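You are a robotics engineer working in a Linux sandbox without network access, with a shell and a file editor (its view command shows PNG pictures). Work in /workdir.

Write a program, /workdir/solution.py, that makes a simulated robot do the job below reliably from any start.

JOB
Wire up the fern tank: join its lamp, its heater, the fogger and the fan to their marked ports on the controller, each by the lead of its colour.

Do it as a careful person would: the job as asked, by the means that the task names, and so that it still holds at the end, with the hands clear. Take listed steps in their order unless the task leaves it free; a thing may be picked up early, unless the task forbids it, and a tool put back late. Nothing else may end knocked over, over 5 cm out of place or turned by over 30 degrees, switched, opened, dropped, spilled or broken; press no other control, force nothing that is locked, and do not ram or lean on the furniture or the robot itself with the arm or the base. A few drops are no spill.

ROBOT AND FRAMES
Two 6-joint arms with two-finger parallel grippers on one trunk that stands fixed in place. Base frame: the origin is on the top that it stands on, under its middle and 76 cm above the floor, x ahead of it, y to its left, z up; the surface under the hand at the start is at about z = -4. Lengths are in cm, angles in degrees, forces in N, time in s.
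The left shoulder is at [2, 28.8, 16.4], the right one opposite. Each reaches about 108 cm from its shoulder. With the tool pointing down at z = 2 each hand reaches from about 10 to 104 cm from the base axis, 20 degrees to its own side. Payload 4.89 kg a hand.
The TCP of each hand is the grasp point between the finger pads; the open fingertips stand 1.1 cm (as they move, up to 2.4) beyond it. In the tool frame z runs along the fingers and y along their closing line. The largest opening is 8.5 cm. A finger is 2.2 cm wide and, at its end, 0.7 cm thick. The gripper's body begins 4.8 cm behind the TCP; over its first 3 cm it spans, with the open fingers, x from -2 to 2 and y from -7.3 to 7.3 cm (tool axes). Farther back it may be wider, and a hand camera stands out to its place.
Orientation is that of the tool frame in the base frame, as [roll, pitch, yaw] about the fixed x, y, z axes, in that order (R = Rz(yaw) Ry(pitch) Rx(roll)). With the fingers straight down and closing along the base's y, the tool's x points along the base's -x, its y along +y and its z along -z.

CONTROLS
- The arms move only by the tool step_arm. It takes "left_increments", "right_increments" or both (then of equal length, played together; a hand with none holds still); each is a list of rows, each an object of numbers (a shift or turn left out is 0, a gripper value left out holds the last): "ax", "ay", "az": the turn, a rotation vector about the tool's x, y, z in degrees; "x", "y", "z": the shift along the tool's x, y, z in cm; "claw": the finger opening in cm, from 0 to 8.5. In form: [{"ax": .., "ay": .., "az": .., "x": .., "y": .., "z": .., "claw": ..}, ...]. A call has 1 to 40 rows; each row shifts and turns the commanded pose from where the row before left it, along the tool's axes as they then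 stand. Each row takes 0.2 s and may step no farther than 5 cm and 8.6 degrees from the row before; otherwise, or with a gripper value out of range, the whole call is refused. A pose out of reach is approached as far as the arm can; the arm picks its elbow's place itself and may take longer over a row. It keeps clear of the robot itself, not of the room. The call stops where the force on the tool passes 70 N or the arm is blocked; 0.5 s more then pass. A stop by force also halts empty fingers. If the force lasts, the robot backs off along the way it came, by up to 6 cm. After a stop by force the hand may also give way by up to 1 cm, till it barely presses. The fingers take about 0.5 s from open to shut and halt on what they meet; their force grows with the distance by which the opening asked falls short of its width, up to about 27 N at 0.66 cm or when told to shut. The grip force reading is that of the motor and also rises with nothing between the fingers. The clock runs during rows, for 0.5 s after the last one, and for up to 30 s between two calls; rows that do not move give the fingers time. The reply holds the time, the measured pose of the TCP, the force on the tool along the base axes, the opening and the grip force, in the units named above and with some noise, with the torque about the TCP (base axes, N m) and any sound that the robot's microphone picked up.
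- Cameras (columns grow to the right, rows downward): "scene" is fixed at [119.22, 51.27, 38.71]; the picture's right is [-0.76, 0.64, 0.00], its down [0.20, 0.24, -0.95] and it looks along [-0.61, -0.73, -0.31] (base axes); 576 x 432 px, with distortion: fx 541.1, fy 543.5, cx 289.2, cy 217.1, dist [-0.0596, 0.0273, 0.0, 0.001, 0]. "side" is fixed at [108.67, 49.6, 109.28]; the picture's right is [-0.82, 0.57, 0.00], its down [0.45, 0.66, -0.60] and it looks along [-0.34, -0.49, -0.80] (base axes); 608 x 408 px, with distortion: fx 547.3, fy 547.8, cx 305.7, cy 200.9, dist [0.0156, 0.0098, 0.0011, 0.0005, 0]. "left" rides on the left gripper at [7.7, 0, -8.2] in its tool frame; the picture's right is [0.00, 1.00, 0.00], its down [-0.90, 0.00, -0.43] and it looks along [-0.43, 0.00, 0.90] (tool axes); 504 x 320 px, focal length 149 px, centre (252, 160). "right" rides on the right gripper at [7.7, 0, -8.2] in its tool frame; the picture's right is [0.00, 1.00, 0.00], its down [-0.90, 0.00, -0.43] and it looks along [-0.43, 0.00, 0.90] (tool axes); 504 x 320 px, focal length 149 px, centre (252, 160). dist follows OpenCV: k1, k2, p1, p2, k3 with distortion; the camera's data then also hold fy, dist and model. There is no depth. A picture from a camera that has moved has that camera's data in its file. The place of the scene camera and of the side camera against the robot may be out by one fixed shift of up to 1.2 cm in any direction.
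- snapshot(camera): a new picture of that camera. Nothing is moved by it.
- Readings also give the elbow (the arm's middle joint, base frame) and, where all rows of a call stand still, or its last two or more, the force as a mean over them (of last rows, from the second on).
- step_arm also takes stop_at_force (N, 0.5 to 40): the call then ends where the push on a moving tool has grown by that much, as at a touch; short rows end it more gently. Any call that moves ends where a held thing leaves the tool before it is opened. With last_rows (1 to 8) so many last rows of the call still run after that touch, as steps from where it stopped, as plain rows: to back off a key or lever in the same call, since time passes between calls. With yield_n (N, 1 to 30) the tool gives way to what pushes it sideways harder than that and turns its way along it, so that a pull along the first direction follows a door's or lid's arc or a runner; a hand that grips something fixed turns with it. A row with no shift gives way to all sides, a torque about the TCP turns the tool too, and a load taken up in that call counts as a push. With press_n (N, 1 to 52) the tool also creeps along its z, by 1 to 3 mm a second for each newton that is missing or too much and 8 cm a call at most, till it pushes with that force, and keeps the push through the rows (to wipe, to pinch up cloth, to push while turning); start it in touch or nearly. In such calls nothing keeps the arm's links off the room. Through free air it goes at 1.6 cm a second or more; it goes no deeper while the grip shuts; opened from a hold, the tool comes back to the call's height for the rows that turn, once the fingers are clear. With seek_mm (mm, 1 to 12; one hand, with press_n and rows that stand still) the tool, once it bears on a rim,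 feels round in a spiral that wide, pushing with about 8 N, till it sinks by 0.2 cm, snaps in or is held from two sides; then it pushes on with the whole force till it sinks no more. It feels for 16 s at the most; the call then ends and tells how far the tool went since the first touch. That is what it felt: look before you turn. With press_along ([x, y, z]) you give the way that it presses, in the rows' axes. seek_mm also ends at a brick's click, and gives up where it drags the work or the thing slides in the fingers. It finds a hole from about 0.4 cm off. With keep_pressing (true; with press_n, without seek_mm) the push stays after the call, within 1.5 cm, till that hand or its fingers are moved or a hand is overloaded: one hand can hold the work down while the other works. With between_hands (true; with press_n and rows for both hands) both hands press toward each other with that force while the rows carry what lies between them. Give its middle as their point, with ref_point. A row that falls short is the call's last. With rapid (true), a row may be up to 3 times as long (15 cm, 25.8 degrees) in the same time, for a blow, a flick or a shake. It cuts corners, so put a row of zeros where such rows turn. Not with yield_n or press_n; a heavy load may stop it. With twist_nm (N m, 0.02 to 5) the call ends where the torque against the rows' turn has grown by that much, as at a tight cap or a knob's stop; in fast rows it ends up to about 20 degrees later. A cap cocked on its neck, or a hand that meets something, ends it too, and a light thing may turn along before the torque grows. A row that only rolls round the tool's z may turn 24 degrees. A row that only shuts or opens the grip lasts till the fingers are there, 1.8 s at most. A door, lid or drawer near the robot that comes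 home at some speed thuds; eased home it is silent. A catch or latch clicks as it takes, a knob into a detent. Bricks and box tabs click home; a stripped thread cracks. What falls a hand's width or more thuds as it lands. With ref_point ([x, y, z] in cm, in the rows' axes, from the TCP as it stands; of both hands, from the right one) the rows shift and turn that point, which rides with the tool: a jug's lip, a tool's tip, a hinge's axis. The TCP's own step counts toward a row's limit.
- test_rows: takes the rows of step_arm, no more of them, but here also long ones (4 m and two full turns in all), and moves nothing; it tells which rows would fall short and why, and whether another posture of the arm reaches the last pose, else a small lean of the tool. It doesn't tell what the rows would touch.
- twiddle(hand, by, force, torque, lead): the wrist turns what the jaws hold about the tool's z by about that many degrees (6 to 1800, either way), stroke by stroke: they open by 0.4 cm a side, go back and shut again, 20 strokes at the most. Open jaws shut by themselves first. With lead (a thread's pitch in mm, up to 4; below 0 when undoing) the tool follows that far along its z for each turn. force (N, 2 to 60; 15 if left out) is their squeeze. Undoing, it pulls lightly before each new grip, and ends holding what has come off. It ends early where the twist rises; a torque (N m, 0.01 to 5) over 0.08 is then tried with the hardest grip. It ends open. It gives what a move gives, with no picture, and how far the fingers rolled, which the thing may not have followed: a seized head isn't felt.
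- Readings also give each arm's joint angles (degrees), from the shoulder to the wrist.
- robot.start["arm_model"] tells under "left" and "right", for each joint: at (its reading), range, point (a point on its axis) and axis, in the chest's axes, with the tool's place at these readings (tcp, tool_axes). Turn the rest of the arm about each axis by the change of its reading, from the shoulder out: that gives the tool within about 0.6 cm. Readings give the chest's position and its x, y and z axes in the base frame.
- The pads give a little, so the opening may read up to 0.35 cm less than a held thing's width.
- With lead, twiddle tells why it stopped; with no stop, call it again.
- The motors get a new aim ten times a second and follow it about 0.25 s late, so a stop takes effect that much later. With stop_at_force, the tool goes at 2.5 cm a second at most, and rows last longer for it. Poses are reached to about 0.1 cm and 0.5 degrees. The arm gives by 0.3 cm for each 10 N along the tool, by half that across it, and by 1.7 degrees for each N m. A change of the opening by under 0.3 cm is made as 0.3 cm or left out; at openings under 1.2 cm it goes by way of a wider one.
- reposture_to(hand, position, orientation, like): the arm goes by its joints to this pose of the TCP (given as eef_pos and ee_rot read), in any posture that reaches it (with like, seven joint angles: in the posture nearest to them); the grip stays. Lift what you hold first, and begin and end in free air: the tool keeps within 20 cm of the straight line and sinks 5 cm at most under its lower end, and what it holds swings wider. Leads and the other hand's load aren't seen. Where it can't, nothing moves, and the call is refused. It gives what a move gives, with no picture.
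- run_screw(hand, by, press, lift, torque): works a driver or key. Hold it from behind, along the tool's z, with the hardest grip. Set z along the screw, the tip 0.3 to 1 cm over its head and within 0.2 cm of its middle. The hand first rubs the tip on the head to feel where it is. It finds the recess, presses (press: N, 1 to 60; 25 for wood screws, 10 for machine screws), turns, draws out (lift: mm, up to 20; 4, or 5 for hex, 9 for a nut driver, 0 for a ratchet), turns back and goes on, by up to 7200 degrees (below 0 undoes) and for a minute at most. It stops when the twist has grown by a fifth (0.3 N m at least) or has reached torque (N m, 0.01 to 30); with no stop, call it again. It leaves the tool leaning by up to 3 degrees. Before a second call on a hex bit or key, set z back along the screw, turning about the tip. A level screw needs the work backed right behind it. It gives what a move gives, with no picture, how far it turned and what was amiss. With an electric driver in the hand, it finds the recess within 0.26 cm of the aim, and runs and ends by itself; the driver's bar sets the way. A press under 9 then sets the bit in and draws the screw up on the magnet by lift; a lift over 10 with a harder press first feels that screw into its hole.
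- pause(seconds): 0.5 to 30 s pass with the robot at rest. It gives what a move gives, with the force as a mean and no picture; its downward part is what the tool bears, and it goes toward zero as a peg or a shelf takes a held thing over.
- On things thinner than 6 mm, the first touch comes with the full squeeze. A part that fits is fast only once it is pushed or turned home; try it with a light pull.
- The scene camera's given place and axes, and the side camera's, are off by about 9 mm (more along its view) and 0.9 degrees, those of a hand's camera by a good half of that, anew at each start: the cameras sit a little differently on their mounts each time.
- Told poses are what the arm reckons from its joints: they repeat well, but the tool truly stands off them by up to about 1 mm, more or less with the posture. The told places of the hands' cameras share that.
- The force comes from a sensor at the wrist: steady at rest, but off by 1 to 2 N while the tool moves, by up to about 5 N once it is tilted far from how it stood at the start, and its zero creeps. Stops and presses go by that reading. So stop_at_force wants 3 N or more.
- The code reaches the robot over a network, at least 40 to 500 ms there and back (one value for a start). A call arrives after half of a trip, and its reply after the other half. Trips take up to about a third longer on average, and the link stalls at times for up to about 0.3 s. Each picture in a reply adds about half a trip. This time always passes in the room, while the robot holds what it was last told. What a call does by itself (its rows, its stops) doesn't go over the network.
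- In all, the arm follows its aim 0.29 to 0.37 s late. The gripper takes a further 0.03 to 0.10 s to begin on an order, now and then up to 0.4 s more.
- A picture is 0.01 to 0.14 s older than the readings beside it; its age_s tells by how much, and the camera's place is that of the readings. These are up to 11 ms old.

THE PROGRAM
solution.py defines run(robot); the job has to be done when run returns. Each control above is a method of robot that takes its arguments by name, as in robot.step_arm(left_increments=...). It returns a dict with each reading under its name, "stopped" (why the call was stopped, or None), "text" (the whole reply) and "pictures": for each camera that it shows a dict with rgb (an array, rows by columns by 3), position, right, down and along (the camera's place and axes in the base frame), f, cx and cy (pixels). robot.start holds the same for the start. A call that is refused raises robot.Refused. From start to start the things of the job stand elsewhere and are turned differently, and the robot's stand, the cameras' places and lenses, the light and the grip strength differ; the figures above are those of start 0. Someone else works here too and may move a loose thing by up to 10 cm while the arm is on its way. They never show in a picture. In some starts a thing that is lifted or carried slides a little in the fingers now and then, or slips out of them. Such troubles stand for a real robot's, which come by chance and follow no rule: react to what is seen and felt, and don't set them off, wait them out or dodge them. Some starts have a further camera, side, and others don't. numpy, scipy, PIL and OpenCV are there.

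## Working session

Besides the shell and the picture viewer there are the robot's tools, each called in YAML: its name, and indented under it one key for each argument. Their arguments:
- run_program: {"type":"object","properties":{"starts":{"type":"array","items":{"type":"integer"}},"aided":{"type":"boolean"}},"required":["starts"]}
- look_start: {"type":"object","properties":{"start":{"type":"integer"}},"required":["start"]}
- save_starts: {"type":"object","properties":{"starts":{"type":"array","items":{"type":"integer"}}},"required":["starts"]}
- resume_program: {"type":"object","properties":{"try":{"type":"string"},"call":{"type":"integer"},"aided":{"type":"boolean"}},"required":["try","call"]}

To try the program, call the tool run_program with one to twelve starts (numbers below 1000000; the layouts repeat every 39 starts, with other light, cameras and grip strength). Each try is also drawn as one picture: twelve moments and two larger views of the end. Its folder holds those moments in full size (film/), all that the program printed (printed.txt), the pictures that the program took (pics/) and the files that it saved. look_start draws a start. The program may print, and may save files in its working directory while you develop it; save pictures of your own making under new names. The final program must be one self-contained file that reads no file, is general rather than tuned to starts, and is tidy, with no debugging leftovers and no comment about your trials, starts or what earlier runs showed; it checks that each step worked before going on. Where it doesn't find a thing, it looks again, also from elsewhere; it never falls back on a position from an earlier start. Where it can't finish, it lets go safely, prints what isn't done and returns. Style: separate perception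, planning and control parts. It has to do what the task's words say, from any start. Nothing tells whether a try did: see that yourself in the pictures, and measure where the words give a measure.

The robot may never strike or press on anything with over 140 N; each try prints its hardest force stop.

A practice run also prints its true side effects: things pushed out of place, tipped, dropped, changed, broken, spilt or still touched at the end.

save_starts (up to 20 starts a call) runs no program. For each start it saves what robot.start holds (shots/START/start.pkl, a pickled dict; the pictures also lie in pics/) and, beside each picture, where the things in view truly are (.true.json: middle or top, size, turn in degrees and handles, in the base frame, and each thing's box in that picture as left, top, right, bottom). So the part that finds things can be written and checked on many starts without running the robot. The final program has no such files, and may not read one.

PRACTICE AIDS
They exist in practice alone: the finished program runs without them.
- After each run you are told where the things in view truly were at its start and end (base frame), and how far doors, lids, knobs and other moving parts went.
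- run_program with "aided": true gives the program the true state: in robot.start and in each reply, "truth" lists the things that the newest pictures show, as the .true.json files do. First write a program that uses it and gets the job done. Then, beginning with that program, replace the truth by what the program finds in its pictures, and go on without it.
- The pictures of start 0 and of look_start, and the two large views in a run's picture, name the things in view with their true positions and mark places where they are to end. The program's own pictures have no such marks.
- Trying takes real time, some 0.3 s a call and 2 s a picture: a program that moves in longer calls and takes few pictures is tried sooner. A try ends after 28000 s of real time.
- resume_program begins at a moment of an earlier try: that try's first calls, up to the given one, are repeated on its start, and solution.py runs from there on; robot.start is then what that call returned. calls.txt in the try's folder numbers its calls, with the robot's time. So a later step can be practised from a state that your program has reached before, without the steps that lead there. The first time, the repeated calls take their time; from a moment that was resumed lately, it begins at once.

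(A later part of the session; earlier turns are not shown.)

run_program:
  starts: [15,1,2,26]
  aided: true

```text
start 15: the program crashed; ended at 14 s after 3 calls; force stops 0; side effects: none; picture: runs/009_start15/film.png
truly, at the start (base frame, cm): blue lead middle [61.4, -17.0, -2.7]; blue barrel plug middle [87.5, -18.3, -2.3], turned 77.0 degrees; blue barrel plug middle [35.4, -15.7, -2.3], turned -82.0 degrees; yellow lead middle [65.6, -13.8, -2.7]; yellow barrel plug middle [91.6, -15.1, -2.3], turned 81.0 degrees; yellow barrel plug middle [39.5, -12.5, -2.3], turned -81.0 degrees; green lead middle [61.7, -10.2, -2.7]; green barrel plug middle [87.8, -11.5, -2.3], turned 85.0 degrees; green barrel plug middle [35.7, -8.9, -2.3], turned -84.0 degrees; red lead middle [65.9, -7.0, -2.7]; red barrel plug middle [92.0, -8.4, -2.3], turned 83.0 degrees; red barrel plug middle [39.9, -5.7, -2.3], turned -78.0 degrees; fogger middle [43.0, -25.3, 6.0], turned 177.0 degrees; airing fan middle [30.5, -24.7, 3.9], turned 177.0 degrees; climate set board middle [63.3, -18.3, -1.2], turned 177.0 degrees; controller middle [70.9, -26.7, 0.5], turned 177.0 degrees
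truly, at the end (base frame, cm): blue lead middle [61.4, -17.0, -2.7]; blue barrel plug middle [87.5, -18.3, -2.3], turned 77.0 degrees; blue barrel plug middle [35.4, -15.7, -2.3], turned -82.0 degrees; yellow lead middle [65.6, -13.8, -2.7]; yellow barrel plug middle [91.6, -15.1, -2.3], turned 81.0 degrees; yellow barrel plug middle [39.5, -12.5, -2.3], turned -81.0 degrees; green lead middle [61.7, -10.2, -2.7]; green barrel plug middle [87.8, -11.5, -2.3], turned 85.0 degrees; green barrel plug middle [35.7, -8.9, -2.3], turned -84.0 degrees; red lead middle [65.9, -7.0, -2.7]; red barrel plug middle [92.0, -8.4, -2.3], turned 83.0 degrees; red barrel plug middle [39.9, -5.7, -2.3], turned -78.0 degrees; fogger middle [43.0, -25.3, 6.0], turned 177.0 degrees; airing fan middle [30.5, -24.7, 3.9], turned 177.0 degrees; climate set board middle [63.3, -18.3, -1.2], turned 177.0 degrees; controller middle [70.9, -26.7, 0.5], turned 177.0 degrees
left [48. 55. 28.] err [-0.  0.  0.] [-0.2  0.1 -0. ] None t 3.2 F [0.1, -0.7, 0.2] w 8.51 q [-35.1, -9.3, 0.0, 108.3]
go [ -3.5 -25.8   0.  133.  142.2  70.   -3.6] [-3.4, -25.5, 0.0, 131.9, 130.4, 75.9, -3.5] ['the right wrist leant on something, up to 59 N', 'stopped in row 37 (right hand): the arm was blocked (hand on something outside); the commanded pose is now the measured one']
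[-3.4, -25.5, 0.0, 131.9, 130.4, 75.9, -3.5]
left [40. 20. 30.] err [-0.  0.  0.] [ 0.2  0.  -0. ] None t 14.1 F [-0.3, -0.8, 0.0] w 8.51 q [13.7, -14.8, 0.0, 109.6]
t: 14.1
left_eef_pos: [39.96, 20.02, 30.0]
left_ee_rot: [179.8, 0.0, 180.0]
left_contact_force: [-0.3, -0.8, 0.0]
left_torque: [0.1, -0.05, -0.01]
left_width: 8.51
left_finger_force: 0.0
left_joint angles: [13.7, -14.8, 0.0, 109.6, 94.8, 90.2, 13.7]
left_elbow: [-4.68, 43.91, 57.49]
right_eef_pos: [45.05, -24.97, 26.32]
right_ee_rot: [167.4, 24.8, -179.6]
right_contact_force: [0.1, 1.0, -0.1]
right_torque: [-0.12, 0.01, -0.09]
right_width: 8.51
right_finger_force: 0.1
right_joint angles: [-3.4, -25.5, 0.0, 131.9, 130.4, 75.9, -3.5]
right_elbow: [-12.19, -40.17, 54.8]
left joints allow a turn about the tool's z of: [180.0, -160.0]
the right wrist leant on something, up to 5 N
chest position: [0.01, -0.01, 16.4]
chest axes: [[1.0, 0.0, 0.0], [0.0, 1.0, 0.0], [0.0, 0.0, 1.0]]
hardest press of base, trunk or arm so far: 50 N
stops so far: 1
Traceback (most recent call last):
  File "solution.py", line 113, in run
    b.move('left',[40,20,30],grip(0,0,0));b.move('left',[35,10,25],grip(-90,20,0));b.move('left',[35,10,25],grip(-160,45,0))
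    ~~~~~~^^^^^^^^^^^^^^^^^^^^^^^^^^^^^^^
  File "solution.py", line 63, in move
    def move(s,h,p,R,**kw): s.follow(h,[(p,R)],**kw)
                            ~~~~~~~~^^^^^^^^^^^^^^^^
  File "solution.py", line 62, in follow
    if (check and s.last['stopped']) or 'leant' in s.last['text']: print(s.last['text']);s.save();raise SystemError('stopped')
                                                                                                  ^^^^^^^^^^^^^^^^^^^^^^^^^^^^
SystemError: stopped

start 1: the program crashed; ended at 13 s after 3 calls; force stops 0; side effects: none; picture: runs/009_start1/film.png
truly, at the start (base frame, cm): blue lead middle [67.4, -18.3, -2.7]; blue barrel plug middle [93.5, -19.1, -2.3], turned 78.0 degrees; blue barrel plug middle [41.3, -17.5, -2.3], turned -80.0 degrees; yellow lead middle [71.5, -15.0, -2.7]; yellow barrel plug middle [97.6, -15.8, -2.3], turned 82.0 degrees; yellow barrel plug middle [45.4, -14.2, -2.3], turned -80.0 degrees; green lead middle [67.6, -11.4, -2.7]; green barrel plug middle [93.7, -12.3, -2.3], turned 86.0 degrees; green barrel plug middle [41.5, -10.7, -2.3], turned -83.0 degrees; red lead middle [71.7, -8.2, -2.7]; red barrel plug middle [97.8, -9.0, -2.3], turned 84.0 degrees; red barrel plug middle [45.7, -7.4, -2.3], turned -77.0 degrees; airing fan middle [36.6, -26.5, 3.9], turned 178.0 degrees; fogger middle [49.1, -26.9, 6.0], turned 178.0 degrees; climate set board middle [69.4, -19.5, -1.2], turned 178.0 degrees
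truly, at the end (base frame, cm): blue lead middle [67.4, -18.3, -2.7]; blue barrel plug middle [93.5, -19.1, -2.3], turned 78.0 degrees; blue barrel plug middle [41.3, -17.5, -2.3], turned -80.0 degrees; yellow lead middle [71.5, -15.0, -2.7]; yellow barrel plug middle [97.6, -15.8, -2.3], turned 82.0 degrees; yellow barrel plug middle [45.4, -14.2, -2.3], turned -80.0 degrees; green lead middle [67.6, -11.4, -2.7]; green barrel plug middle [93.7, -12.3, -2.3], turned 86.0 degrees; green barrel plug middle [41.5, -10.7, -2.3], turned -83.0 degrees; red lead middle [71.7, -8.2, -2.7]; red barrel plug middle [97.8, -9.0, -2.3], turned 84.0 degrees; red barrel plug middle [45.7, -7.4, -2.3], turned -77.0 degrees; fogger middle [49.1, -26.9, 6.0], turned 178.0 degrees; airing fan middle [36.6, -26.5, 3.9], turned 178.0 degrees; climate set board middle [69.4, -19.5, -1.2], turned 178.0 degrees; controller middle [77.1, -27.8, 0.5], turned 178.0 degrees
left [48. 55. 28.] err [0.  0.  0.1] [-0.3 -0.  -0. ] None t 2.9 F [0.3, -0.1, 0.4] w 8.51 q [-35.0, -9.2, 0.0, 108.1]
go [ -3.7 -25.9   0.  133.1 142.2  70.   -3.7] [-3.5, -25.4, 0.0, 131.8, 127.7, 77.2, -3.6] ['the right wrist leant on something, up to 61 N', 'stopped in row 34 (right hand): the arm was blocked (hand on something outside); the commanded pose is now the measured one']
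[-3.5, -25.4, 0.0, 131.8, 127.7, 77.2, -3.6]
left [40. 20. 30.] err [0. 0. 0.] [ 0.2 -0.   0.1] None t 12.8 F [-0.3, 0.2, 0.3] w 8.51 q [13.7, -14.7, 0.0, 109.5]
t: 12.8
left_eef_pos: [40.05, 20.01, 30.03]
left_ee_rot: [179.8, 0.0, -179.9]
left_contact_force: [-0.3, 0.2, 0.3]
left_torque: [-0.04, -0.03, -0.02]
left_width: 8.51
left_finger_force: 0.1
left_joint angles: [13.7, -14.7, 0.0, 109.5, 94.8, 90.2, 13.7]
left_elbow: [-4.6, 43.91, 57.51]
right_eef_pos: [44.33, -25.58, 25.35]
right_ee_rot: [168.6, 21.9, -179.8]
right_contact_force: [-0.6, 0.2, -0.6]
right_torque: [-0.01, -0.07, -0.02]
right_width: 8.51
right_finger_force: 0.0
right_joint angles: [-3.5, -25.4, 0.0, 131.8, 127.6, 77.3, -3.6]
right_elbow: [-12.2, -40.21, 54.79]
left joints allow a turn about the tool's z of: [180.0, -160.0]
the right wrist leant on something, up to 10 N
chest position: [-0.01, -0.01, 16.39]
chest axes: [[1.0, 0.0, 0.0], [0.0, 1.0, 0.0], [0.0, 0.0, 1.0]]
hardest press of base, trunk or arm so far: 53 N
stops so far: 1
Traceback (most recent call last):
  File "solution.py", line 113, in run
    b.move('left',[40,20,30],grip(0,0,0));b.move('left',[35,10,25],grip(-90,20,0));b.move('left',[35,10,25],grip(-160,45,0))
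    ~~~~~~^^^^^^^^^^^^^^^^^^^^^^^^^^^^^^^
  File "solution.py", line 63, in move
    def move(s,h,p,R,**kw): s.follow(h,[(p,R)],**kw)
                            ~~~~~~~~^^^^^^^^^^^^^^^^
  File "solution.py", line 62, in follow
    if (check and s.last['stopped']) or 'leant' in s.last['text']: print(s.last['text']);s.save();raise SystemError('stopped')
                                                                                                  ^^^^^^^^^^^^^^^^^^^^^^^^^^^^
SystemError: stopped

start 2: the program ran to its end; ended at 90 s after 17 calls; force stops 0; side effects: none; picture: runs/009_start2/film.png
truly, at the start (base frame, cm): blue lead middle [66.7, -17.6, -2.7]; blue barrel plug middle [92.8, -17.2, -2.3], turned 58.0 degrees; blue barrel plug middle [40.6, -17.9, -2.3], turned -68.0 degrees; yellow lead middle [70.7, -14.1, -2.7]; yellow barrel plug middle [96.7, -13.8, -2.3], turned 74.0 degrees; yellow barrel plug middle [44.6, -14.5, -2.3], turned -64.0 degrees; green lead middle [66.6, -10.7, -2.7]; green barrel plug middle [92.7, -10.4, -2.3], turned 84.0 degrees; green barrel plug middle [40.6, -11.1, -2.3], turned -57.0 degrees; red lead middle [70.6, -7.3, -2.7]; red barrel plug middle [96.7, -7.0, -2.3], turned 84.0 degrees; red barrel plug middle [44.5, -7.7, -2.3], turned -36.0 degrees; fogger middle [49.0, -26.6, 6.0], turned 178.0 degrees; airing fan middle [36.3, -27.2, 3.9], turned -179.0 degrees; climate set board middle [68.7, -18.7, -1.2], turned -179.0 degrees; controller middle [76.8, -26.6, 0.5], turned -179.0 degrees
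truly, at the end (base frame, cm): blue lead middle [66.7, -17.6, -2.7]; blue barrel plug middle [92.8, -17.2, -2.3], turned 58.0 degrees; blue barrel plug middle [40.6, -17.9, -2.3], turned -68.0 degrees; yellow lead middle [70.7, -14.1, -2.7]; yellow barrel plug middle [96.7, -13.8, -2.3], turned 74.0 degrees; yellow barrel plug middle [44.6, -14.5, -2.3], turned -64.0 degrees; green lead middle [66.6, -10.7, -2.7]; green barrel plug middle [92.7, -10.4, -2.3], turned 84.0 degrees; green barrel plug middle [40.6, -11.1, -2.3], turned -57.0 degrees; red lead middle [70.6, -7.3, -2.7]; red barrel plug middle [96.7, -7.0, -2.3], turned 84.0 degrees; red barrel plug middle [44.5, -7.7, -2.3], turned -36.0 degrees; climate set board middle [68.7, -18.7, -1.2], turned -179.0 degrees; controller middle [76.8, -26.6, 0.5], turned -179.0 degrees; fern tank middle [99.3, -26.3, 6.5], turned -179.0 degrees; fogger middle [49.0, -26.6, 6.0], turned 178.0 degrees
left [48. 55. 28.] err [ 0.   0.1 -0.1] [-0.2 -0.  -0. ] None t 2.9 F [0.4, -0.3, 0.0] w 8.52 q [-35.2, -9.2, 0.0, 108.2]
[22.0, 55.1, 0.0, 47.9, 103.2, 90.0, 21.7]
left [40. 20. 30.] err [-0.   0.  -0.1] [ 0.1  0.  -0. ] None t 83.8 F [0.2, 0.4, 0.5] w 8.52 q [13.6, -14.8, 0.0, 109.7]
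left [35. 10. 25.] err [0.1 0.  0.1] [ 0.1  0.1 -0.2] None t 86.8 F [-0.3, 0.7, -0.6] w 8.52 q [18.2, -17.5, 0.0, 122.7]
left [35. 10. 25.] err [ 0.  -0.  -0.1] [-0.1  0.2  0.2] None t 89.5 F [0.5, 2.2, 0.3] w 8.52 q [15.2, 6.6, 0.0, 98.6]
[]

start 26: the program crashed; ended at 15 s after 3 calls; force stops 0; side effects: none; picture: runs/009_start26/film.png
truly, at the start (base frame, cm): blue lead middle [61.2, -22.5, -2.7]; blue barrel plug middle [87.2, -22.2, -2.3], turned 81.0 degrees; blue barrel plug middle [35.1, -22.7, -2.3], turned -78.0 degrees; yellow lead middle [65.2, -19.0, -2.7]; yellow barrel plug middle [91.2, -18.8, -2.3], turned 84.0 degrees; yellow barrel plug middle [39.1, -19.2, -2.3], turned -78.0 degrees; green lead middle [61.1, -15.6, -2.7]; green barrel plug middle [87.2, -15.4, -2.3], turned 88.0 degrees; green barrel plug middle [35.0, -15.9, -2.3], turned -80.0 degrees; red lead middle [65.1, -12.2, -2.7]; red barrel plug middle [91.1, -12.0, -2.3], turned 87.0 degrees; red barrel plug middle [39.0, -12.4, -2.3], turned -75.0 degrees; airing fan middle [30.7, -31.9, 3.9], turned -180.0 degrees; fogger middle [43.2, -31.8, 6.0], turned -180.0 degrees; climate set board middle [63.2, -23.6, -1.2], turned -180.0 degrees
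truly, at the end (base frame, cm): blue lead middle [61.2, -22.5, -2.7]; blue barrel plug middle [87.2, -22.2, -2.3], turned 81.0 degrees; blue barrel plug middle [35.1, -22.7, -2.3], turned -78.0 degrees; yellow lead middle [65.2, -19.0, -2.7]; yellow barrel plug middle [91.2, -18.8, -2.3], turned 84.0 degrees; yellow barrel plug middle [39.1, -19.2, -2.3], turned -78.0 degrees; green lead middle [61.1, -15.6, -2.7]; green barrel plug middle [87.2, -15.4, -2.3], turned 88.0 degrees; green barrel plug middle [35.0, -15.9, -2.3], turned -80.0 degrees; red lead middle [65.1, -12.2, -2.7]; red barrel plug middle [91.1, -12.0, -2.3], turned 87.0 degrees; red barrel plug middle [39.0, -12.4, -2.3], turned -75.0 degrees; fogger middle [43.2, -31.8, 6.0], turned -180.0 degrees; airing fan middle [30.7, -31.9, 3.9], turned -180.0 degrees; climate set board middle [63.2, -23.6, -1.2], turned -180.0 degrees
left [48. 55. 28.] err [ 0.  -0.1  0.1] [-0.1  0.1 -0.1] None t 3.6 F [0.6, -0.5, -0.2] w 8.53 q [-34.9, -9.3, 0.0, 108.2]
go [  5.6 -36.3   0.  134.4 133.1  70.    5.5] [6.0, -35.8, 0.0, 133.2, 120.8, 76.5, 5.9] ['the right wrist leant on something, up to 57 N', 'stopped in row 36 (right hand): the arm was blocked (hand on something outside); the commanded pose is now the measured one']
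[6.0, -35.8, 0.0, 133.2, 120.8, 76.5, 5.9]
left [40. 20. 30.] err [-0.1  0.  -0.1] [ 0.2  0.1 -0.1] None t 14.9 F [0.9, -0.9, -0.2] w 8.53 q [13.8, -14.9, 0.0, 109.7]
t: 14.9
left_eef_pos: [39.92, 20.01, 29.94]
left_ee_rot: [179.8, 0.1, 179.9]
left_contact_force: [0.9, -0.9, -0.2]
left_torque: [0.11, 0.13, 0.0]
left_width: 8.53
left_finger_force: 0.0
left_joint angles: [13.8, -14.9, 0.0, 109.7, 94.9, 90.2, 13.7]
left_elbow: [-4.81, 43.89, 57.5]
right_eef_pos: [36.4, -19.68, 28.19]
right_ee_rot: [164.1, 22.0, 179.8]
right_contact_force: [0.4, 0.6, -0.5]
right_torque: [-0.05, 0.01, -0.04]
right_width: 8.53
right_finger_force: 0.1
right_joint angles: [6.0, -35.8, 0.0, 133.2, 120.9, 76.5, 5.9]
right_elbow: [-18.81, -43.9, 50.88]
left joints allow a turn about the tool's z of: [180.0, -160.0]
the right wrist leant on something, up to 9 N
chest position: [-0.01, -0.01, 16.4]
chest axes: [[1.0, 0.0, 0.0], [0.0, 1.0, 0.0], [0.0, 0.0, 1.0]]
hardest press of base, trunk or arm so far: 54 N
stops so far: 1
Traceback (most recent call last):
  File "solution.py", line 113, in run
    b.move('left',[40,20,30],grip(0,0,0));b.move('left',[35,10,25],grip(-90,20,0));b.move('left',[35,10,25],grip(-160,45,0))
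    ~~~~~~^^^^^^^^^^^^^^^^^^^^^^^^^^^^^^^
  File "solution.py", line 63, in move
    def move(s,h,p,R,**kw): s.follow(h,[(p,R)],**kw)
                            ~~~~~~~~^^^^^^^^^^^^^^^^
  File "solution.py", line 62, in follow
    if (check and s.last['stopped']) or 'leant' in s.last['text']: print(s.last['text']);s.save();raise SystemError('stopped')
                                                                                                  ^^^^^^^^^^^^^^^^^^^^^^^^^^^^
SystemError: stopped
```

```bash
cd /workdir; ls; ls dev; cat dev/head.py; cat dev/route_def.py
```

```text
dev
pics
runs
shots
solution.py
start0
chk.py
clear.py
head.py
kin.py
m1.png
mont.py
ortho.py
poses.py
probe_def.py
route_def.py
summ.py
tri.py
tri2.py
z.png
zoom.py
import numpy as np, pickle
from scipy.spatial.transform import Rotation as Rot
def rv(v): return Rot.from_rotvec(np.radians(v)).as_matrix()
class Arm:
    def __init__(s,m,chest):
        s.at=np.array(m['at']);s.rng=np.array(m['range']);s.pt=np.array(m['point'])+chest;s.ax=np.array(m['axis'])
        s.tcp=np.array(m['tcp'])+chest;s.R=np.array(m['tool_axes']).T
        s.idx=[0,1,3,4,5,6]
    def fk(s,q):
        R=np.eye(3);t=np.zeros(3);P=[];A=[]
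        for i in s.idx:
            a=R@s.ax[i];p=R@s.pt[i]+t;P.append(p);A.append(a)
            Q=rv(a/np.linalg.norm(a)*(q[i]-s.at[i]))
            R=Q@R;t=Q@(t-p)+p
        return R@s.tcp+t,R@s.R,np.array(P),np.array(A)
    def ik(s,p,R,q0,n=60):
        q=np.array(q0,float)
        for _ in range(n):
            x,Rx,P,A=s.fk(q)
            e=np.r_[p-x,30*Rot.from_matrix(R@Rx.T).as_rotvec()]
            if np.linalg.norm(e)<0.01:break
            J=np.r_[np.cross(A,x-P).T,30*A.T]
            d=np.degrees(J.T@np.linalg.solve(J@J.T+1.0*np.eye(6),e))
            d*=min(1,15/np.abs(d).max())
            q[s.idx]+=d
            q[3]=max(q[3],2)
        return q,np.linalg.norm(e)
def grip(axis_yaw,tilt,roll):
    a=np.array([np.cos(np.radians(axis_yaw)),np.sin(np.radians(axis_yaw)),0]);z=np.array([0,0,-1.]);x=-a;y=np.cross(z,x)
    R=np.c_[x,y,z]@rv([0,-tilt,0])
    return rv(a*roll)@R

import time
np.set_printoptions(precision=2,suppress=True,linewidth=170)
def down(q1,q2,q4,q7=None): return np.array([q1,q2,0,q4,q2+q4,90,q1 if q7 is None else q7],float)
class B:
    def __init__(s,robot):
        s.r=robot;s.last=robot.start;s.log=[]
        if 'right_eef_pos' not in s.last: s.last=robot.pause(seconds=0.5)
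        s.arm={h:Arm(robot.start['arm_model'][h],np.array([0,0,16.41])) for h in('left','right')} if 'arm_model' in robot.start else None
    def pose(s,h):
        return np.array(s.last[h+'_eef_pos']),Rot.from_euler('xyz',s.last[h+'_ee_rot'],degrees=True).as_matrix()
    def follow(s,h,poses,claw=None,step=4.0,turn=8,check=True,still=0,**kw):
        p0,R0=s.pose(h);rows=[]
        for p,R in poses:
            p=np.array(p,float)
            w=Rot.from_matrix(R0.T@R).as_rotvec(degrees=True)
            n=int(max(1,np.ceil(np.linalg.norm(p-p0)/step),np.ceil(np.linalg.norm(w)/turn)))
            Rk=R0
            for k in range(n):
                d=Rk.T@(p-p0)/n
                row=dict(x=d[0],y=d[1],z=d[2],ax=w[0]/n,ay=w[1]/n,az=w[2]/n)
                if claw is not None: row['claw']=claw
                rows.append({a:float(b) for a,b in row.items()});Rk=Rk@rv(w/n)
            p0,R0=p,R
        rows+=[{'x':0.0}]*still
        for i in range(0,len(rows),40):
            s.last=s.r.step_arm(**{h+'_increments':rows[i:i+40]},**kw)
            if s.last['stopped']: break
        p1,R1=s.pose(h)
        print(h,p,'err',p1-p,Rot.from_matrix(R1.T@R).as_rotvec(degrees=True),s.last['stopped'],'t',s.last['t'],'F',s.last[h+'_contact_force'],'w',s.last[h+'_width'],'q',s.last[h+'_joint angles'][:4])
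        if (check and s.last['stopped']) or 'leant' in s.last['text']: print(s.last['text']);s.save();raise SystemError('stopped')
    def move(s,h,p,R,**kw): s.follow(h,[(p,R)],**kw)
    def joints(s,h,W):
        q=np.array(s.last[h+'_joint angles']);P=[]
        for v in W:
            n=int(np.ceil(np.abs(v-q).max()/3.5))+1
            P+=[s.arm[h].fk(q+(v-q)*k)[:2] for k in np.linspace(0,1,n)[1:]];q=v
        s.follow(h,P)
    def claw(s,h,w):
        s.last=s.r.step_arm(**{h+'_increments':[{'claw':w}]});print('claw',w,s.last[h+'_width'],s.last[h+'_finger_force'],s.last[h+'_contact_force'],s.last['stopped'])
    def snap(s,c,tag):
        r=s.r.snapshot(camera=c)
        s.log.append((tag,c,r,{k:v for k,v in s.last.items() if k!='pictures'}))
        return r
    def save(s): pickle.dump(s.log,open('log.pkl','wb'))
    def go(b,h,q,rate=3.0):
        a=b.arm[h];q0=np.array(b.last[h+'_joint angles']);p0,R0=a.fk(q0)[:2];rows=[]
        n=int(np.ceil(np.abs(q-q0).max()/rate))
        while True:
            P=[a.fk(q0+(q-q0)*k/n)[:2] for k in range(n+1)]
            rows=[[*(R0.T@(p-p0)),*Rot.from_matrix(R0.T@R).as_rotvec(degrees=True)] for (p0,R0),(p,R) in zip(P,P[1:])]
            if max(np.linalg.norm(r[:3]) for r in rows)<4.5 and max(np.linalg.norm(r[3:]) for r in rows)<8.3: break
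            n+=1
        rows=[dict(zip(('x','y','z','ax','ay','az'),map(float,r))) for r in rows];m=[]
        for i in range(0,len(rows),40):
            b.last=b.r.step_arm(**{h+'_increments':rows[i:i+40]})
            m+=[l for l in b.last['text'].split('\n') if 'leant' in l or 'stopped' in l or 'short' in l]
            if m: break
        if m or np.abs(np.array(b.last[h+'_joint angles'])-q).max()>1: print('go',q,b.last[h+'_joint angles'],m)
        return m
    def enter(b):
        b.move('left',[48,55,28],grip(0,0,0))
        for q in route(b.last['right_joint angles']):
            if b.go('right',q): raise SystemError
def cfg(q1,q2,q4,pitch=0,q6=90,q7=None): return np.array([q1,q2,0,q4,q2+q4+pitch,q6,q1 if q7 is None else q7],float)
def route(q,qa=-35,qb=50):
    W=[]
    if q[1]<-5:
        W+=[cfg(q[0],q[1],q[3]+4,35,70,q[6]),cfg(q[0],q[1],150,70,62,0),cfg(qa,q[1],157,75,62,0),cfg(qa,-8,157,75,62,0),cfg(-22,2,155,75,62,0),cfg(-5,5,148,75,62,0)]
    else:
        W+=[cfg(q[0],q[1],q[3]+1,25,90,q[6]),cfg(q[0],4,135,65,80,q[6])]
    W+=[cfg(25,6,140,65,80,10),cfg(qb,8,120,20,90,30),cfg(qb,30,88,0,90,40),cfg(qb,54,50,0,90,40),cfg(22,55,48,0,90,22)]
    return W
def cfg(q1,q2,q4,pitch=0,q6=90,q7=None): return np.array([q1,q2,0,q4,q2+q4+pitch,q6,q1 if q7 is None else q7],float)
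def route(q,qa=-35,qb=50):
    W=[]
    if q[1]<-5:
        W+=[cfg(q[0],q[1],q[3]+4,35,70,q[6]),cfg(q[0],q[1],150,70,62,0),cfg(qa,q[1],157,75,62,0),cfg(qa,-8,157,75,62,0),cfg(-22,2,155,75,62,0),cfg(-5,5,148,75,62,0)]
    else:
        W+=[cfg(q[0],q[1],q[3]+1,25,90,q[6]),cfg(q[0],4,135,65,80,q[6])]
    W+=[cfg(25,6,140,65,80,10),cfg(qb,8,120,20,90,30),cfg(qb,30,88,0,90,40),cfg(qb,54,50,0,90,40),cfg(22,55,48,0,90,22)]
    return W
```

```bash
cd /workdir; cat dev/clear.py; cat dev/chk.py; cat dev/tri2.py; cat dev/ortho.py; cat dev/zoom.py; cat dev/mont.py; cat solution.py | tail -60
```

```text
import sys,pickle,os,json,glob,numpy as np
sys.path.insert(0,'/workdir/dev')
from kin import *
np.set_printoptions(precision=1,suppress=True,linewidth=170)
def caps(a,q):
    x,R,P,A=a.fk(q);n=A[1]*np.sign(A[1]@(P[1]-P[0]))
    C={'shoulder':(P[0]+3.8*n,P[0]+15.8*n,6),'upper':(P[1],P[2]+13.1*n,5),'elbow':(P[2]+2*n,P[2]+14*n,5.8),'fore':(P[2],P[3],4),
       'w1':(P[3]-2*n,P[4]+2*n,4.2),'w2':(P[4],P[5],4.2),'w3':(P[5]-2*R[:,2],x-8*R[:,2],4.3),'cam':(x-10*R[:,2],x+R@[7.7,0,-8.2],1.8),
       'body':(x+R@[0,-5.3,-6.3],x+R@[0,5.3,-6.3],2),'f1':(x+R@[0,4.7,0.3],x+R@[0,4.7,-5],1.0),'f2':(x+R@[0,-4.7,0.3],x+R@[0,-4.7,-5],1.0)}
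    return {k:(np.linspace(p,r,15),rad) for k,(p,r,rad) in C.items()}
def boxd(P,lo,hi): return np.linalg.norm(np.maximum(np.maximum(np.array(lo)-P,P-np.array(hi)),0),axis=1).min()
def room(s):
    T={}
    for f in glob.glob(f'/workdir/shots/{s}/pics/*.true.json'):
        for t in json.load(open(f))['things']: T[t['name']]=t
    fg=np.array(T['fogger']['centre']);fn=np.array(T['airing fan']['centre'])
    dx=-5 if fn[0]<34 else 0;dy=-5 if fn[1]<-29.5 else 0
    return {'shelf':([31.3+dx,-60,54],[120,-26.5+dy,56.5]),'wall':([-100,-100,0],[200,-57.5+dy,200]),'dark':([-60,-60,66],[33+dx,-35+dy,70]),
      'card':([-13+dx,-28.6+dy,0],[-11+dx,-18+dy,13.6]),'pole':([-4,-3,0],[4,3,100]),'fogger':(fg+[-1,-1,-9],fg+[4.5,1,9]),'bottle':(fg+[-4,-4,-9],fg+[4,4,4.5]),'fan':(fn-[4.5,2,7],fn+[4.5,2,7])}
def down(q1,q2,q4,q7=None): return np.array([q1,q2,0,q4,q2+q4,90,q1 if q7 is None else q7],float)
def check(s,route):
    st=pickle.load(open(f'/workdir/shots/{s}/start.pkl','rb'))
    a=Arm(st['arm_model']['right'],np.array(st['chest position']));B=room(s)
    W=[a.at]+route(a.at);best={}
    for i,(u,v) in enumerate(zip(W,W[1:])):
        for k in np.linspace(0,1,12):
            for nm,(P,r) in caps(a,u+(v-u)*k).items():
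                for b,(lo,hi) in B.items():
                    d=boxd(P,lo,hi)-r
                    if d<best.get(b,(99,))[0]: best[b]=(round(float(d),1),nm,round(float(i+k),1))
    return best,a,W
if __name__=='__main__':
    route=lambda q:[down(q[0],-22,128),down(20,-15,128),down(50,5,112),down(50,30,85),down(50,53,50),down(22,55,48)]
    for s in (0,2,1,11,3,15,27,12,13,26,47):
        b,a,W=check(s,route);print(s,{k:v for k,v in b.items() if v[0]<6})
    for q in W: print(q,a.fk(q)[0])
import sys,pickle,numpy as np
sys.path.insert(0,'/workdir/dev')
from kin import *
np.set_printoptions(precision=1,suppress=True,linewidth=170)
def chk(s,h,poses):
    st=pickle.load(open(f'/workdir/shots/{s}/start.pkl','rb'))
    a=Arm(st['arm_model'][h],np.array(st['chest position']));q=a.at.copy();x,R,_,_=a.fk(q)
    for p,g in poses:
        R2=grip(*g)
        p=np.array(p,float);w=Rot.from_matrix(R2@R.T).as_rotvec()
        for k in np.linspace(0,1,12)[1:]: q,e=a.ik(x+(p-x)*k,Rot.from_rotvec(w*k).as_matrix()@R,q)
        x,R=p,R2;print(p,g,q,round(e,2),a.fk(q)[2][2:].ravel())
import json,numpy as np,cv2
def ray(f,u,v):
    c=json.load(open(f+'.json'))
    K=np.array([[c['f'],0,c['cx']],[0,c.get('fy',c['f']),c['cy']],[0,0,1]])
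    n=cv2.undistortPoints(np.array([[[u,v]]],float),K,np.array(c.get('dist',[0]*5),float))[0,0]
    d=np.array(c['right'])*n[0]+np.array(c['down'])*n[1]+np.array(c['along'])
    return np.array(c['position']),d/np.linalg.norm(d)
def tri(obs):
    A=np.zeros((3,3));b=np.zeros(3);rs=[ray(*o) for o in obs]
    for p,d in rs:
        M=np.eye(3)-np.outer(d,d);A+=M;b+=M@p
    x=np.linalg.solve(A,b)
    return x.round(2),[float(round(np.linalg.norm(np.cross(x-p,d)),2)) for p,d in rs]
def plane(f,u,v,ax,val):
    p,d=ray(f,u,v);return (p+d*(val-p[ax])/d[ax]).round(2)
import json,numpy as np,cv2
from PIL import Image
def proj(c,P):
    d=P-np.array(c['position']);z=d@np.array(c['along']);x=d@np.array(c['right'])/z;y=d@np.array(c['down'])/z
    if 'dist' in c:
        k1,k2,p1,p2,k3=c['dist'];r=x*x+y*y;g=1+k1*r+k2*r*r
        x,y=x*g+2*p1*x*y+p2*(r+2*x*x),y*g+p1*(r+2*y*y)+2*p2*x*y
    return np.where(z>0,c['f']*x+c['cx'],-1),c.get('fy',c['f'])*y+c['cy']
def ortho(s,cam,z,x0,x1,y0,y1,k):
    c=json.load(open(f'shots/{s}/pics/000_{cam}.json'));im=np.array(Image.open(f'shots/{s}/pics/000_{cam}.png').convert('RGB'))
    X,Y=np.meshgrid(np.arange(x0,x1,1/k),np.arange(y1,y0,-1/k))
    u,v=proj(c,np.dstack([X,Y,np.full_like(X,z)]))
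    o=cv2.remap(im,u.astype('f4'),v.astype('f4'),cv2.INTER_LINEAR)
    for x in range(x0,x1,10): 
        cv2.line(o,(int((x-x0)*k),0),(int((x-x0)*k),o.shape[0]),(0,255,255),1) if x%20==0 else 0
        cv2.putText(o,str(x),(int((x-x0)*k)+2,10),0,0.33,(0,255,255)) if x%20==0 else 0
    for y in range(y0,y1,10):
        if y%20==0: cv2.line(o,(0,int((y1-y)*k)),(o.shape[1],int((y1-y)*k)),(0,255,255),1);cv2.putText(o,str(y),(2,int((y1-y)*k)-2),0,0.33,(0,255,255))
    cv2.putText(o,f'{s} {cam}',(40,30),0,0.6,(255,255,0),2)
    return o
if __name__=='__main__':
    L=[ortho(s,'side',-4,0,130,-70,30,3.4) for s in (0,3,10,12,13,15,22,25,26,27,28,32,33,34,35,38)]
    Image.fromarray(np.vstack([np.hstack(L[i:i+4]) for i in range(0,16,4)])).save('dev/z.png')
import sys
import numpy as np
from PIL import Image, ImageDraw
def zoom(f,box,k,gamma=1.0,tick=20):
    a=Image.open(f).convert('RGB').crop(box)
    a=a.resize((a.width*k,a.height*k),Image.BICUBIC)
    if gamma!=1: a=Image.fromarray((255*(np.array(a)/255.)**gamma).astype('u1'))
    d=ImageDraw.Draw(a)
    for x in range(-(-box[0]//tick)*tick,box[2],tick):
        X=(x-box[0]+.5)*k;d.line([(X,0),(X,8)],fill='cyan');d.text((X+2,8),str(x),fill='cyan')
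        for y in range(-(-box[1]//tick)*tick,box[3],tick):
            Y=(y-box[1]+.5)*k;d.ellipse([X-1,Y-1,X+1,Y+1],fill='cyan')
    for y in range(-(-box[1]//tick)*tick,box[3],tick):
        Y=(y-box[1]+.5)*k;d.line([(0,Y),(8,Y)],fill='cyan');d.text((10,Y),str(y),fill='cyan')
    d.text((a.width-130,a.height-12),f[-20:],fill='yellow')
    return a
def sheet(ims,out,cols=2):
    w=max(i.width for i in ims);h=max(i.height for i in ims)
    M=Image.new('RGB',(w*cols,h*((len(ims)+cols-1)//cols)))
    for k,i in enumerate(ims): M.paste(i,((k%cols)*w,(k//cols)*h))
    M.save(out)
import sys,os
from PIL import Image, ImageDraw
def mont(files,out,cols=3,scale=1.0,labels=None):
    ims=[Image.open(f).convert('RGB') for f in files]
    w=max(i.width for i in ims);h=max(i.height for i in ims)
    w=int(w*scale);h=int(h*scale)
    rows=(len(ims)+cols-1)//cols
    M=Image.new('RGB',(w*cols,h*rows))
    d=ImageDraw.Draw(M)
    for k,i in enumerate(ims):
        M.paste(i.resize((int(i.width*scale),int(i.height*scale)),Image.LANCZOS),((k%cols)*w,(k//cols)*h))
        d.text(((k%cols)*w+3,(k//cols)*h+3),labels[k] if labels else files[k][-30:],fill=(255,255,0))
    M.save(out)
if __name__=='__main__':
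    mont(sys.argv[4:],sys.argv[1],int(sys.argv[2]),float(sys.argv[3]))
            p0,R0=p,R
        rows+=[{'x':0.0}]*still
        for i in range(0,len(rows),40):
            s.last=s.r.step_arm(**{h+'_increments':rows[i:i+40]},**kw)
            if s.last['stopped']: break
        p1,R1=s.pose(h)
        print(h,p,'err',p1-p,Rot.from_matrix(R1.T@R).as_rotvec(degrees=True),s.last['stopped'],'t',s.last['t'],'F',s.last[h+'_contact_force'],'w',s.last[h+'_width'],'q',s.last[h+'_joint angles'][:4])
        if (check and s.last['stopped']) or 'leant' in s.last['text']: print(s.last['text']);s.save();raise SystemError('stopped')
    def move(s,h,p,R,**kw): s.follow(h,[(p,R)],**kw)
    def joints(s,h,W):
        q=np.array(s.last[h+'_joint angles']);P=[]
        for v in W:
            n=int(np.ceil(np.abs(v-q).max()/3.5))+1
            P+=[s.arm[h].fk(q+(v-q)*k)[:2] for k in np.linspace(0,1,n)[1:]];q=v
        s.follow(h,P)
    def claw(s,h,w):
        s.last=s.r.step_arm(**{h+'_increments':[{'claw':w}]});print('claw',w,s.last[h+'_width'],s.last[h+'_finger_force'],s.last[h+'_contact_force'],s.last['stopped'])
    def snap(s,c,tag):
        r=s.r.snapshot(camera=c)
        s.log.append((tag,c,r,{k:v for k,v in s.last.items() if k!='pictures'}))
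        return r
    def save(s): pickle.dump(s.log,open('log.pkl','wb'))
    def go(b,h,q,rate=3.0):
        a=b.arm[h];q0=np.array(b.last[h+'_joint angles']);p0,R0=a.fk(q0)[:2];rows=[]
        n=int(np.ceil(np.abs(q-q0).max()/rate))
        while True:
            P=[a.fk(q0+(q-q0)*k/n)[:2] for k in range(n+1)]
            rows=[[*(R0.T@(p-p0)),*Rot.from_matrix(R0.T@R).as_rotvec(degrees=True)] for (p0,R0),(p,R) in zip(P,P[1:])]
            if max(np.linalg.norm(r[:3]) for r in rows)<4.5 and max(np.linalg.norm(r[3:]) for r in rows)<8.3: break
            n+=1
        rows=[dict(zip(('x','y','z','ax','ay','az'),map(float,r))) for r in rows];m=[]
        for i in range(0,len(rows),40):
            b.last=b.r.step_arm(**{h+'_increments':rows[i:i+40]})
            m+=[l for l in b.last['text'].split('\n') if 'leant' in l or 'stopped' in l or 'short' in l]
            if m: break
        if m or np.abs(np.array(b.last[h+'_joint angles'])-q).max()>1: print('go',q,b.last[h+'_joint angles'],m)
        return m
    def enter(b):
        b.move('left',[48,55,28],grip(0,0,0))
        for q in route(b.last['right_joint angles']):
            if b.go('right',q): raise SystemError
def cfg(q1,q2,q4,pitch=0,q6=90,q7=None): return np.array([q1,q2,0,q4,q2+q4+pitch,q6,q1 if q7 is None else q7],float)
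def route(q,qa=-35,qb=50):
    W=[]
    if q[1]<-5:
        W+=[cfg(q[0],q[1],q[3]+4,35,70,q[6]),cfg(q[0],q[1],150,70,62,0),cfg(qa,q[1],157,75,62,0),cfg(qa,-8,157,75,62,0),cfg(-22,2,155,75,62,0),cfg(-5,5,148,75,62,0)]
    else:
        W+=[cfg(q[0],q[1],q[3]+1,25,90,q[6]),cfg(q[0],4,135,65,80,q[6])]
    W+=[cfg(25,6,140,65,80,10),cfg(qb,8,120,20,90,30),cfg(qb,30,88,0,90,40),cfg(qb,54,50,0,90,40),cfg(22,55,48,0,90,22)]
    return W

def run(robot):
    b=B(robot);np.set_printoptions(precision=1)
    b.move('left',[48,55,28],grip(0,0,0))
    fan=[t for t in robot.start['truth'] if t['name']=='airing fan'][0]['centre']
    for q in route(b.last['right_joint angles'],-39,45 if fan[0]<34 else 55):
        if b.go('right',q,0.8): break
    print(b.last['right_joint angles'])
    b.move('left',[40,20,30],grip(0,0,0));b.move('left',[35,10,25],grip(-90,20,0));b.move('left',[35,10,25],grip(-160,45,0))
    print([(t['name'],t['centre'],t['yaw']) for t in b.snap('left','a')['truth'] if 'card' in t['name']])
```

View /workdir/start0/pics/000_scene.png

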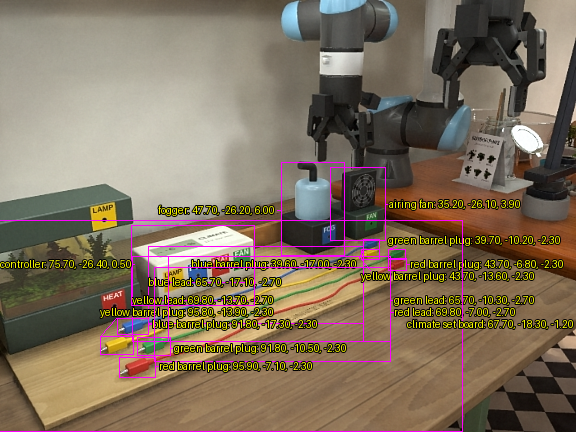

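```bash
cd /workdir; python dev/mont.py dev/m1.png 2 1.0 shots/0/pics/000_side.png shots/1/pics/000_scene.png shots/0/pics/000_right.png shots/0/pics/000_left.png; ls runs; ls runs/009* | head -30; cat shots/0/pics/000_side.true.json | head -c 3000
```

```text
003_start0
004_start0
004_start3
005_start0
006_start11
007_start11
007_start2
007_start3
008_start0
008_start11
009_start1
009_start15
009_start2
009_start26
runs/009_start1:
calls.txt
film
film.png
log.pkl
pics
printed.txt
solution.py

runs/009_start15:
calls.txt
film
film.png
log.pkl
pics
printed.txt
solution.py

runs/009_start2:
calls.txt
film
film.png
pics
printed.txt
solution.py

runs/009_start26:
calls.txt
film
film.png
{"time_s": 0.0, "things": [{"name": "blue lead", "centre": [65.7, -17.1, -2.7], "corners": [[41.8, -17.0, -2.3], [41.8, -17.0, -2.3], [89.6, -17.3, -2.3], [89.6, -17.3, -2.3]], "top_z": -2.3, "box": [213, 173, 372, 261]}, {"name": "blue barrel plug", "centre": [91.8, -17.3, -2.3], "size": [1.3, 1.3, 4.8], "yaw": 80.0, "tilt": 90, "foot_top_z": [-3.0, -1.7], "box": [194, 259, 213, 271]}, {"name": "blue barrel plug", "centre": [39.6, -17.0, -2.3], "size": [1.3, 1.3, 4.8], "yaw": -79.0, "tilt": 90, "foot_top_z": [-3.0, -1.7], "box": [371, 165, 386, 175]}, {"name": "yellow lead", "centre": [69.8, -13.7, -2.7], "corners": [[45.8, -13.6, -2.3], [45.8, -13.6, -2.3], [93.6, -13.9, -2.3], [93.6, -13.9, -2.3]], "top_z": -2.3, "box": [204, 189, 368, 280]}, {"name": "yellow barrel plug", "centre": [95.8, -13.9, -2.3], "size": [1.3, 1.3, 4.8], "yaw": 83.0, "tilt": 90, "foot_top_z": [-3.0, -1.7], "box": [185, 278, 204, 290]}, {"name": "yellow barrel plug", "centre": [43.7, -13.6, -2.3], "size": [1.3, 1.3, 4.8], "yaw": -79.0, "tilt": 90, "foot_top_z": [-3.0, -1.7], "box": [366, 180, 382, 190]}, {"name": "green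 lead", "centre": [65.7, -10.3, -2.7], "corners": [[41.9, -10.2, -2.3], [41.9, -10.2, -2.3], [89.7, -10.5, -2.3], [89.7, -10.5, -2.3]], "top_z": -2.3, "box": [226, 190, 388, 282]}, {"name": "green barrel plug", "centre": [91.8, -10.5, -2.3], "size": [1.3, 1.3, 4.8], "yaw": 87.0, "tilt": 90, "foot_top_z": [-3.0, -1.7], "box": [208, 280, 227, 293]}, {"name": "green barrel plug", "centre": [39.7, -10.2, -2.3], "size": [1.3, 1.3, 4.8], "yaw": -81.0, "tilt": 90, "foot_top_z": [-3.0, -1.7], "box": [387, 182, 402, 192]}, {"name": "red lead", "centre": [69.8, -7.0, -2.7], "corners": [[45.9, -6.8, -2.3], [45.9, -6.8, -2.3], [93.7, -7.1, -2.3], [93.7, -7.1, -2.3]], "top_z": -2.3, "box": [217, 207, 384, 302]}, {"name": "red barrel plug", "centre": [95.9, -7.1, -2.3], "size": [1.3, 1.3, 4.8], "yaw": 86.0, "tilt": 90, "foot_top_z": [-3.0, -1.7], "box": [199, 301, 218, 313]}, {"name": "red barrel plug", "centre": [43.7, -6.8, -2.3], "size": [1.3, 1.3, 4.8], "yaw": -76.0, "tilt": 90, "foot_top_z": [-3.0, -1.7], "box": [383, 198, 399, 207]}, {"name": "fogger", "centre": [47.7, -26.2, 6.0], "size": [9.0, 10.0, 18.0], "yaw": 180.0, "tilt": 0, "foot_top_z": [-3.0, 15.0], "box": [311, 117, 359, 181]}, {"name": "airing fan", "centre": [35.2, -26.1, 3.9], "size": [9.0, 10.0, 13.8], "yaw": 180.0, "tilt": 0, "foot_top_z": [-3.0, 10.8], "box": [349, 101, 396, 161]}, {"name": "climate set board", "centre": [67.7, -18.3, -1.2], "size": [82.0, 29.0, 5.5], "yaw": 180.0, "tilt": 0, "foot_top_z": [-4.0, 1.5], "box": [110, 123, 444, 351]}, {"name": "controller", "centre": [75.7, -26.4, 0.5], "size": [19.0, 10.0, 7.0], "yaw": 180.0, "tilt": 0, "foot_top_z": [-3.0, 4.0], "box": [198, 164, 285, 239]}]}
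```

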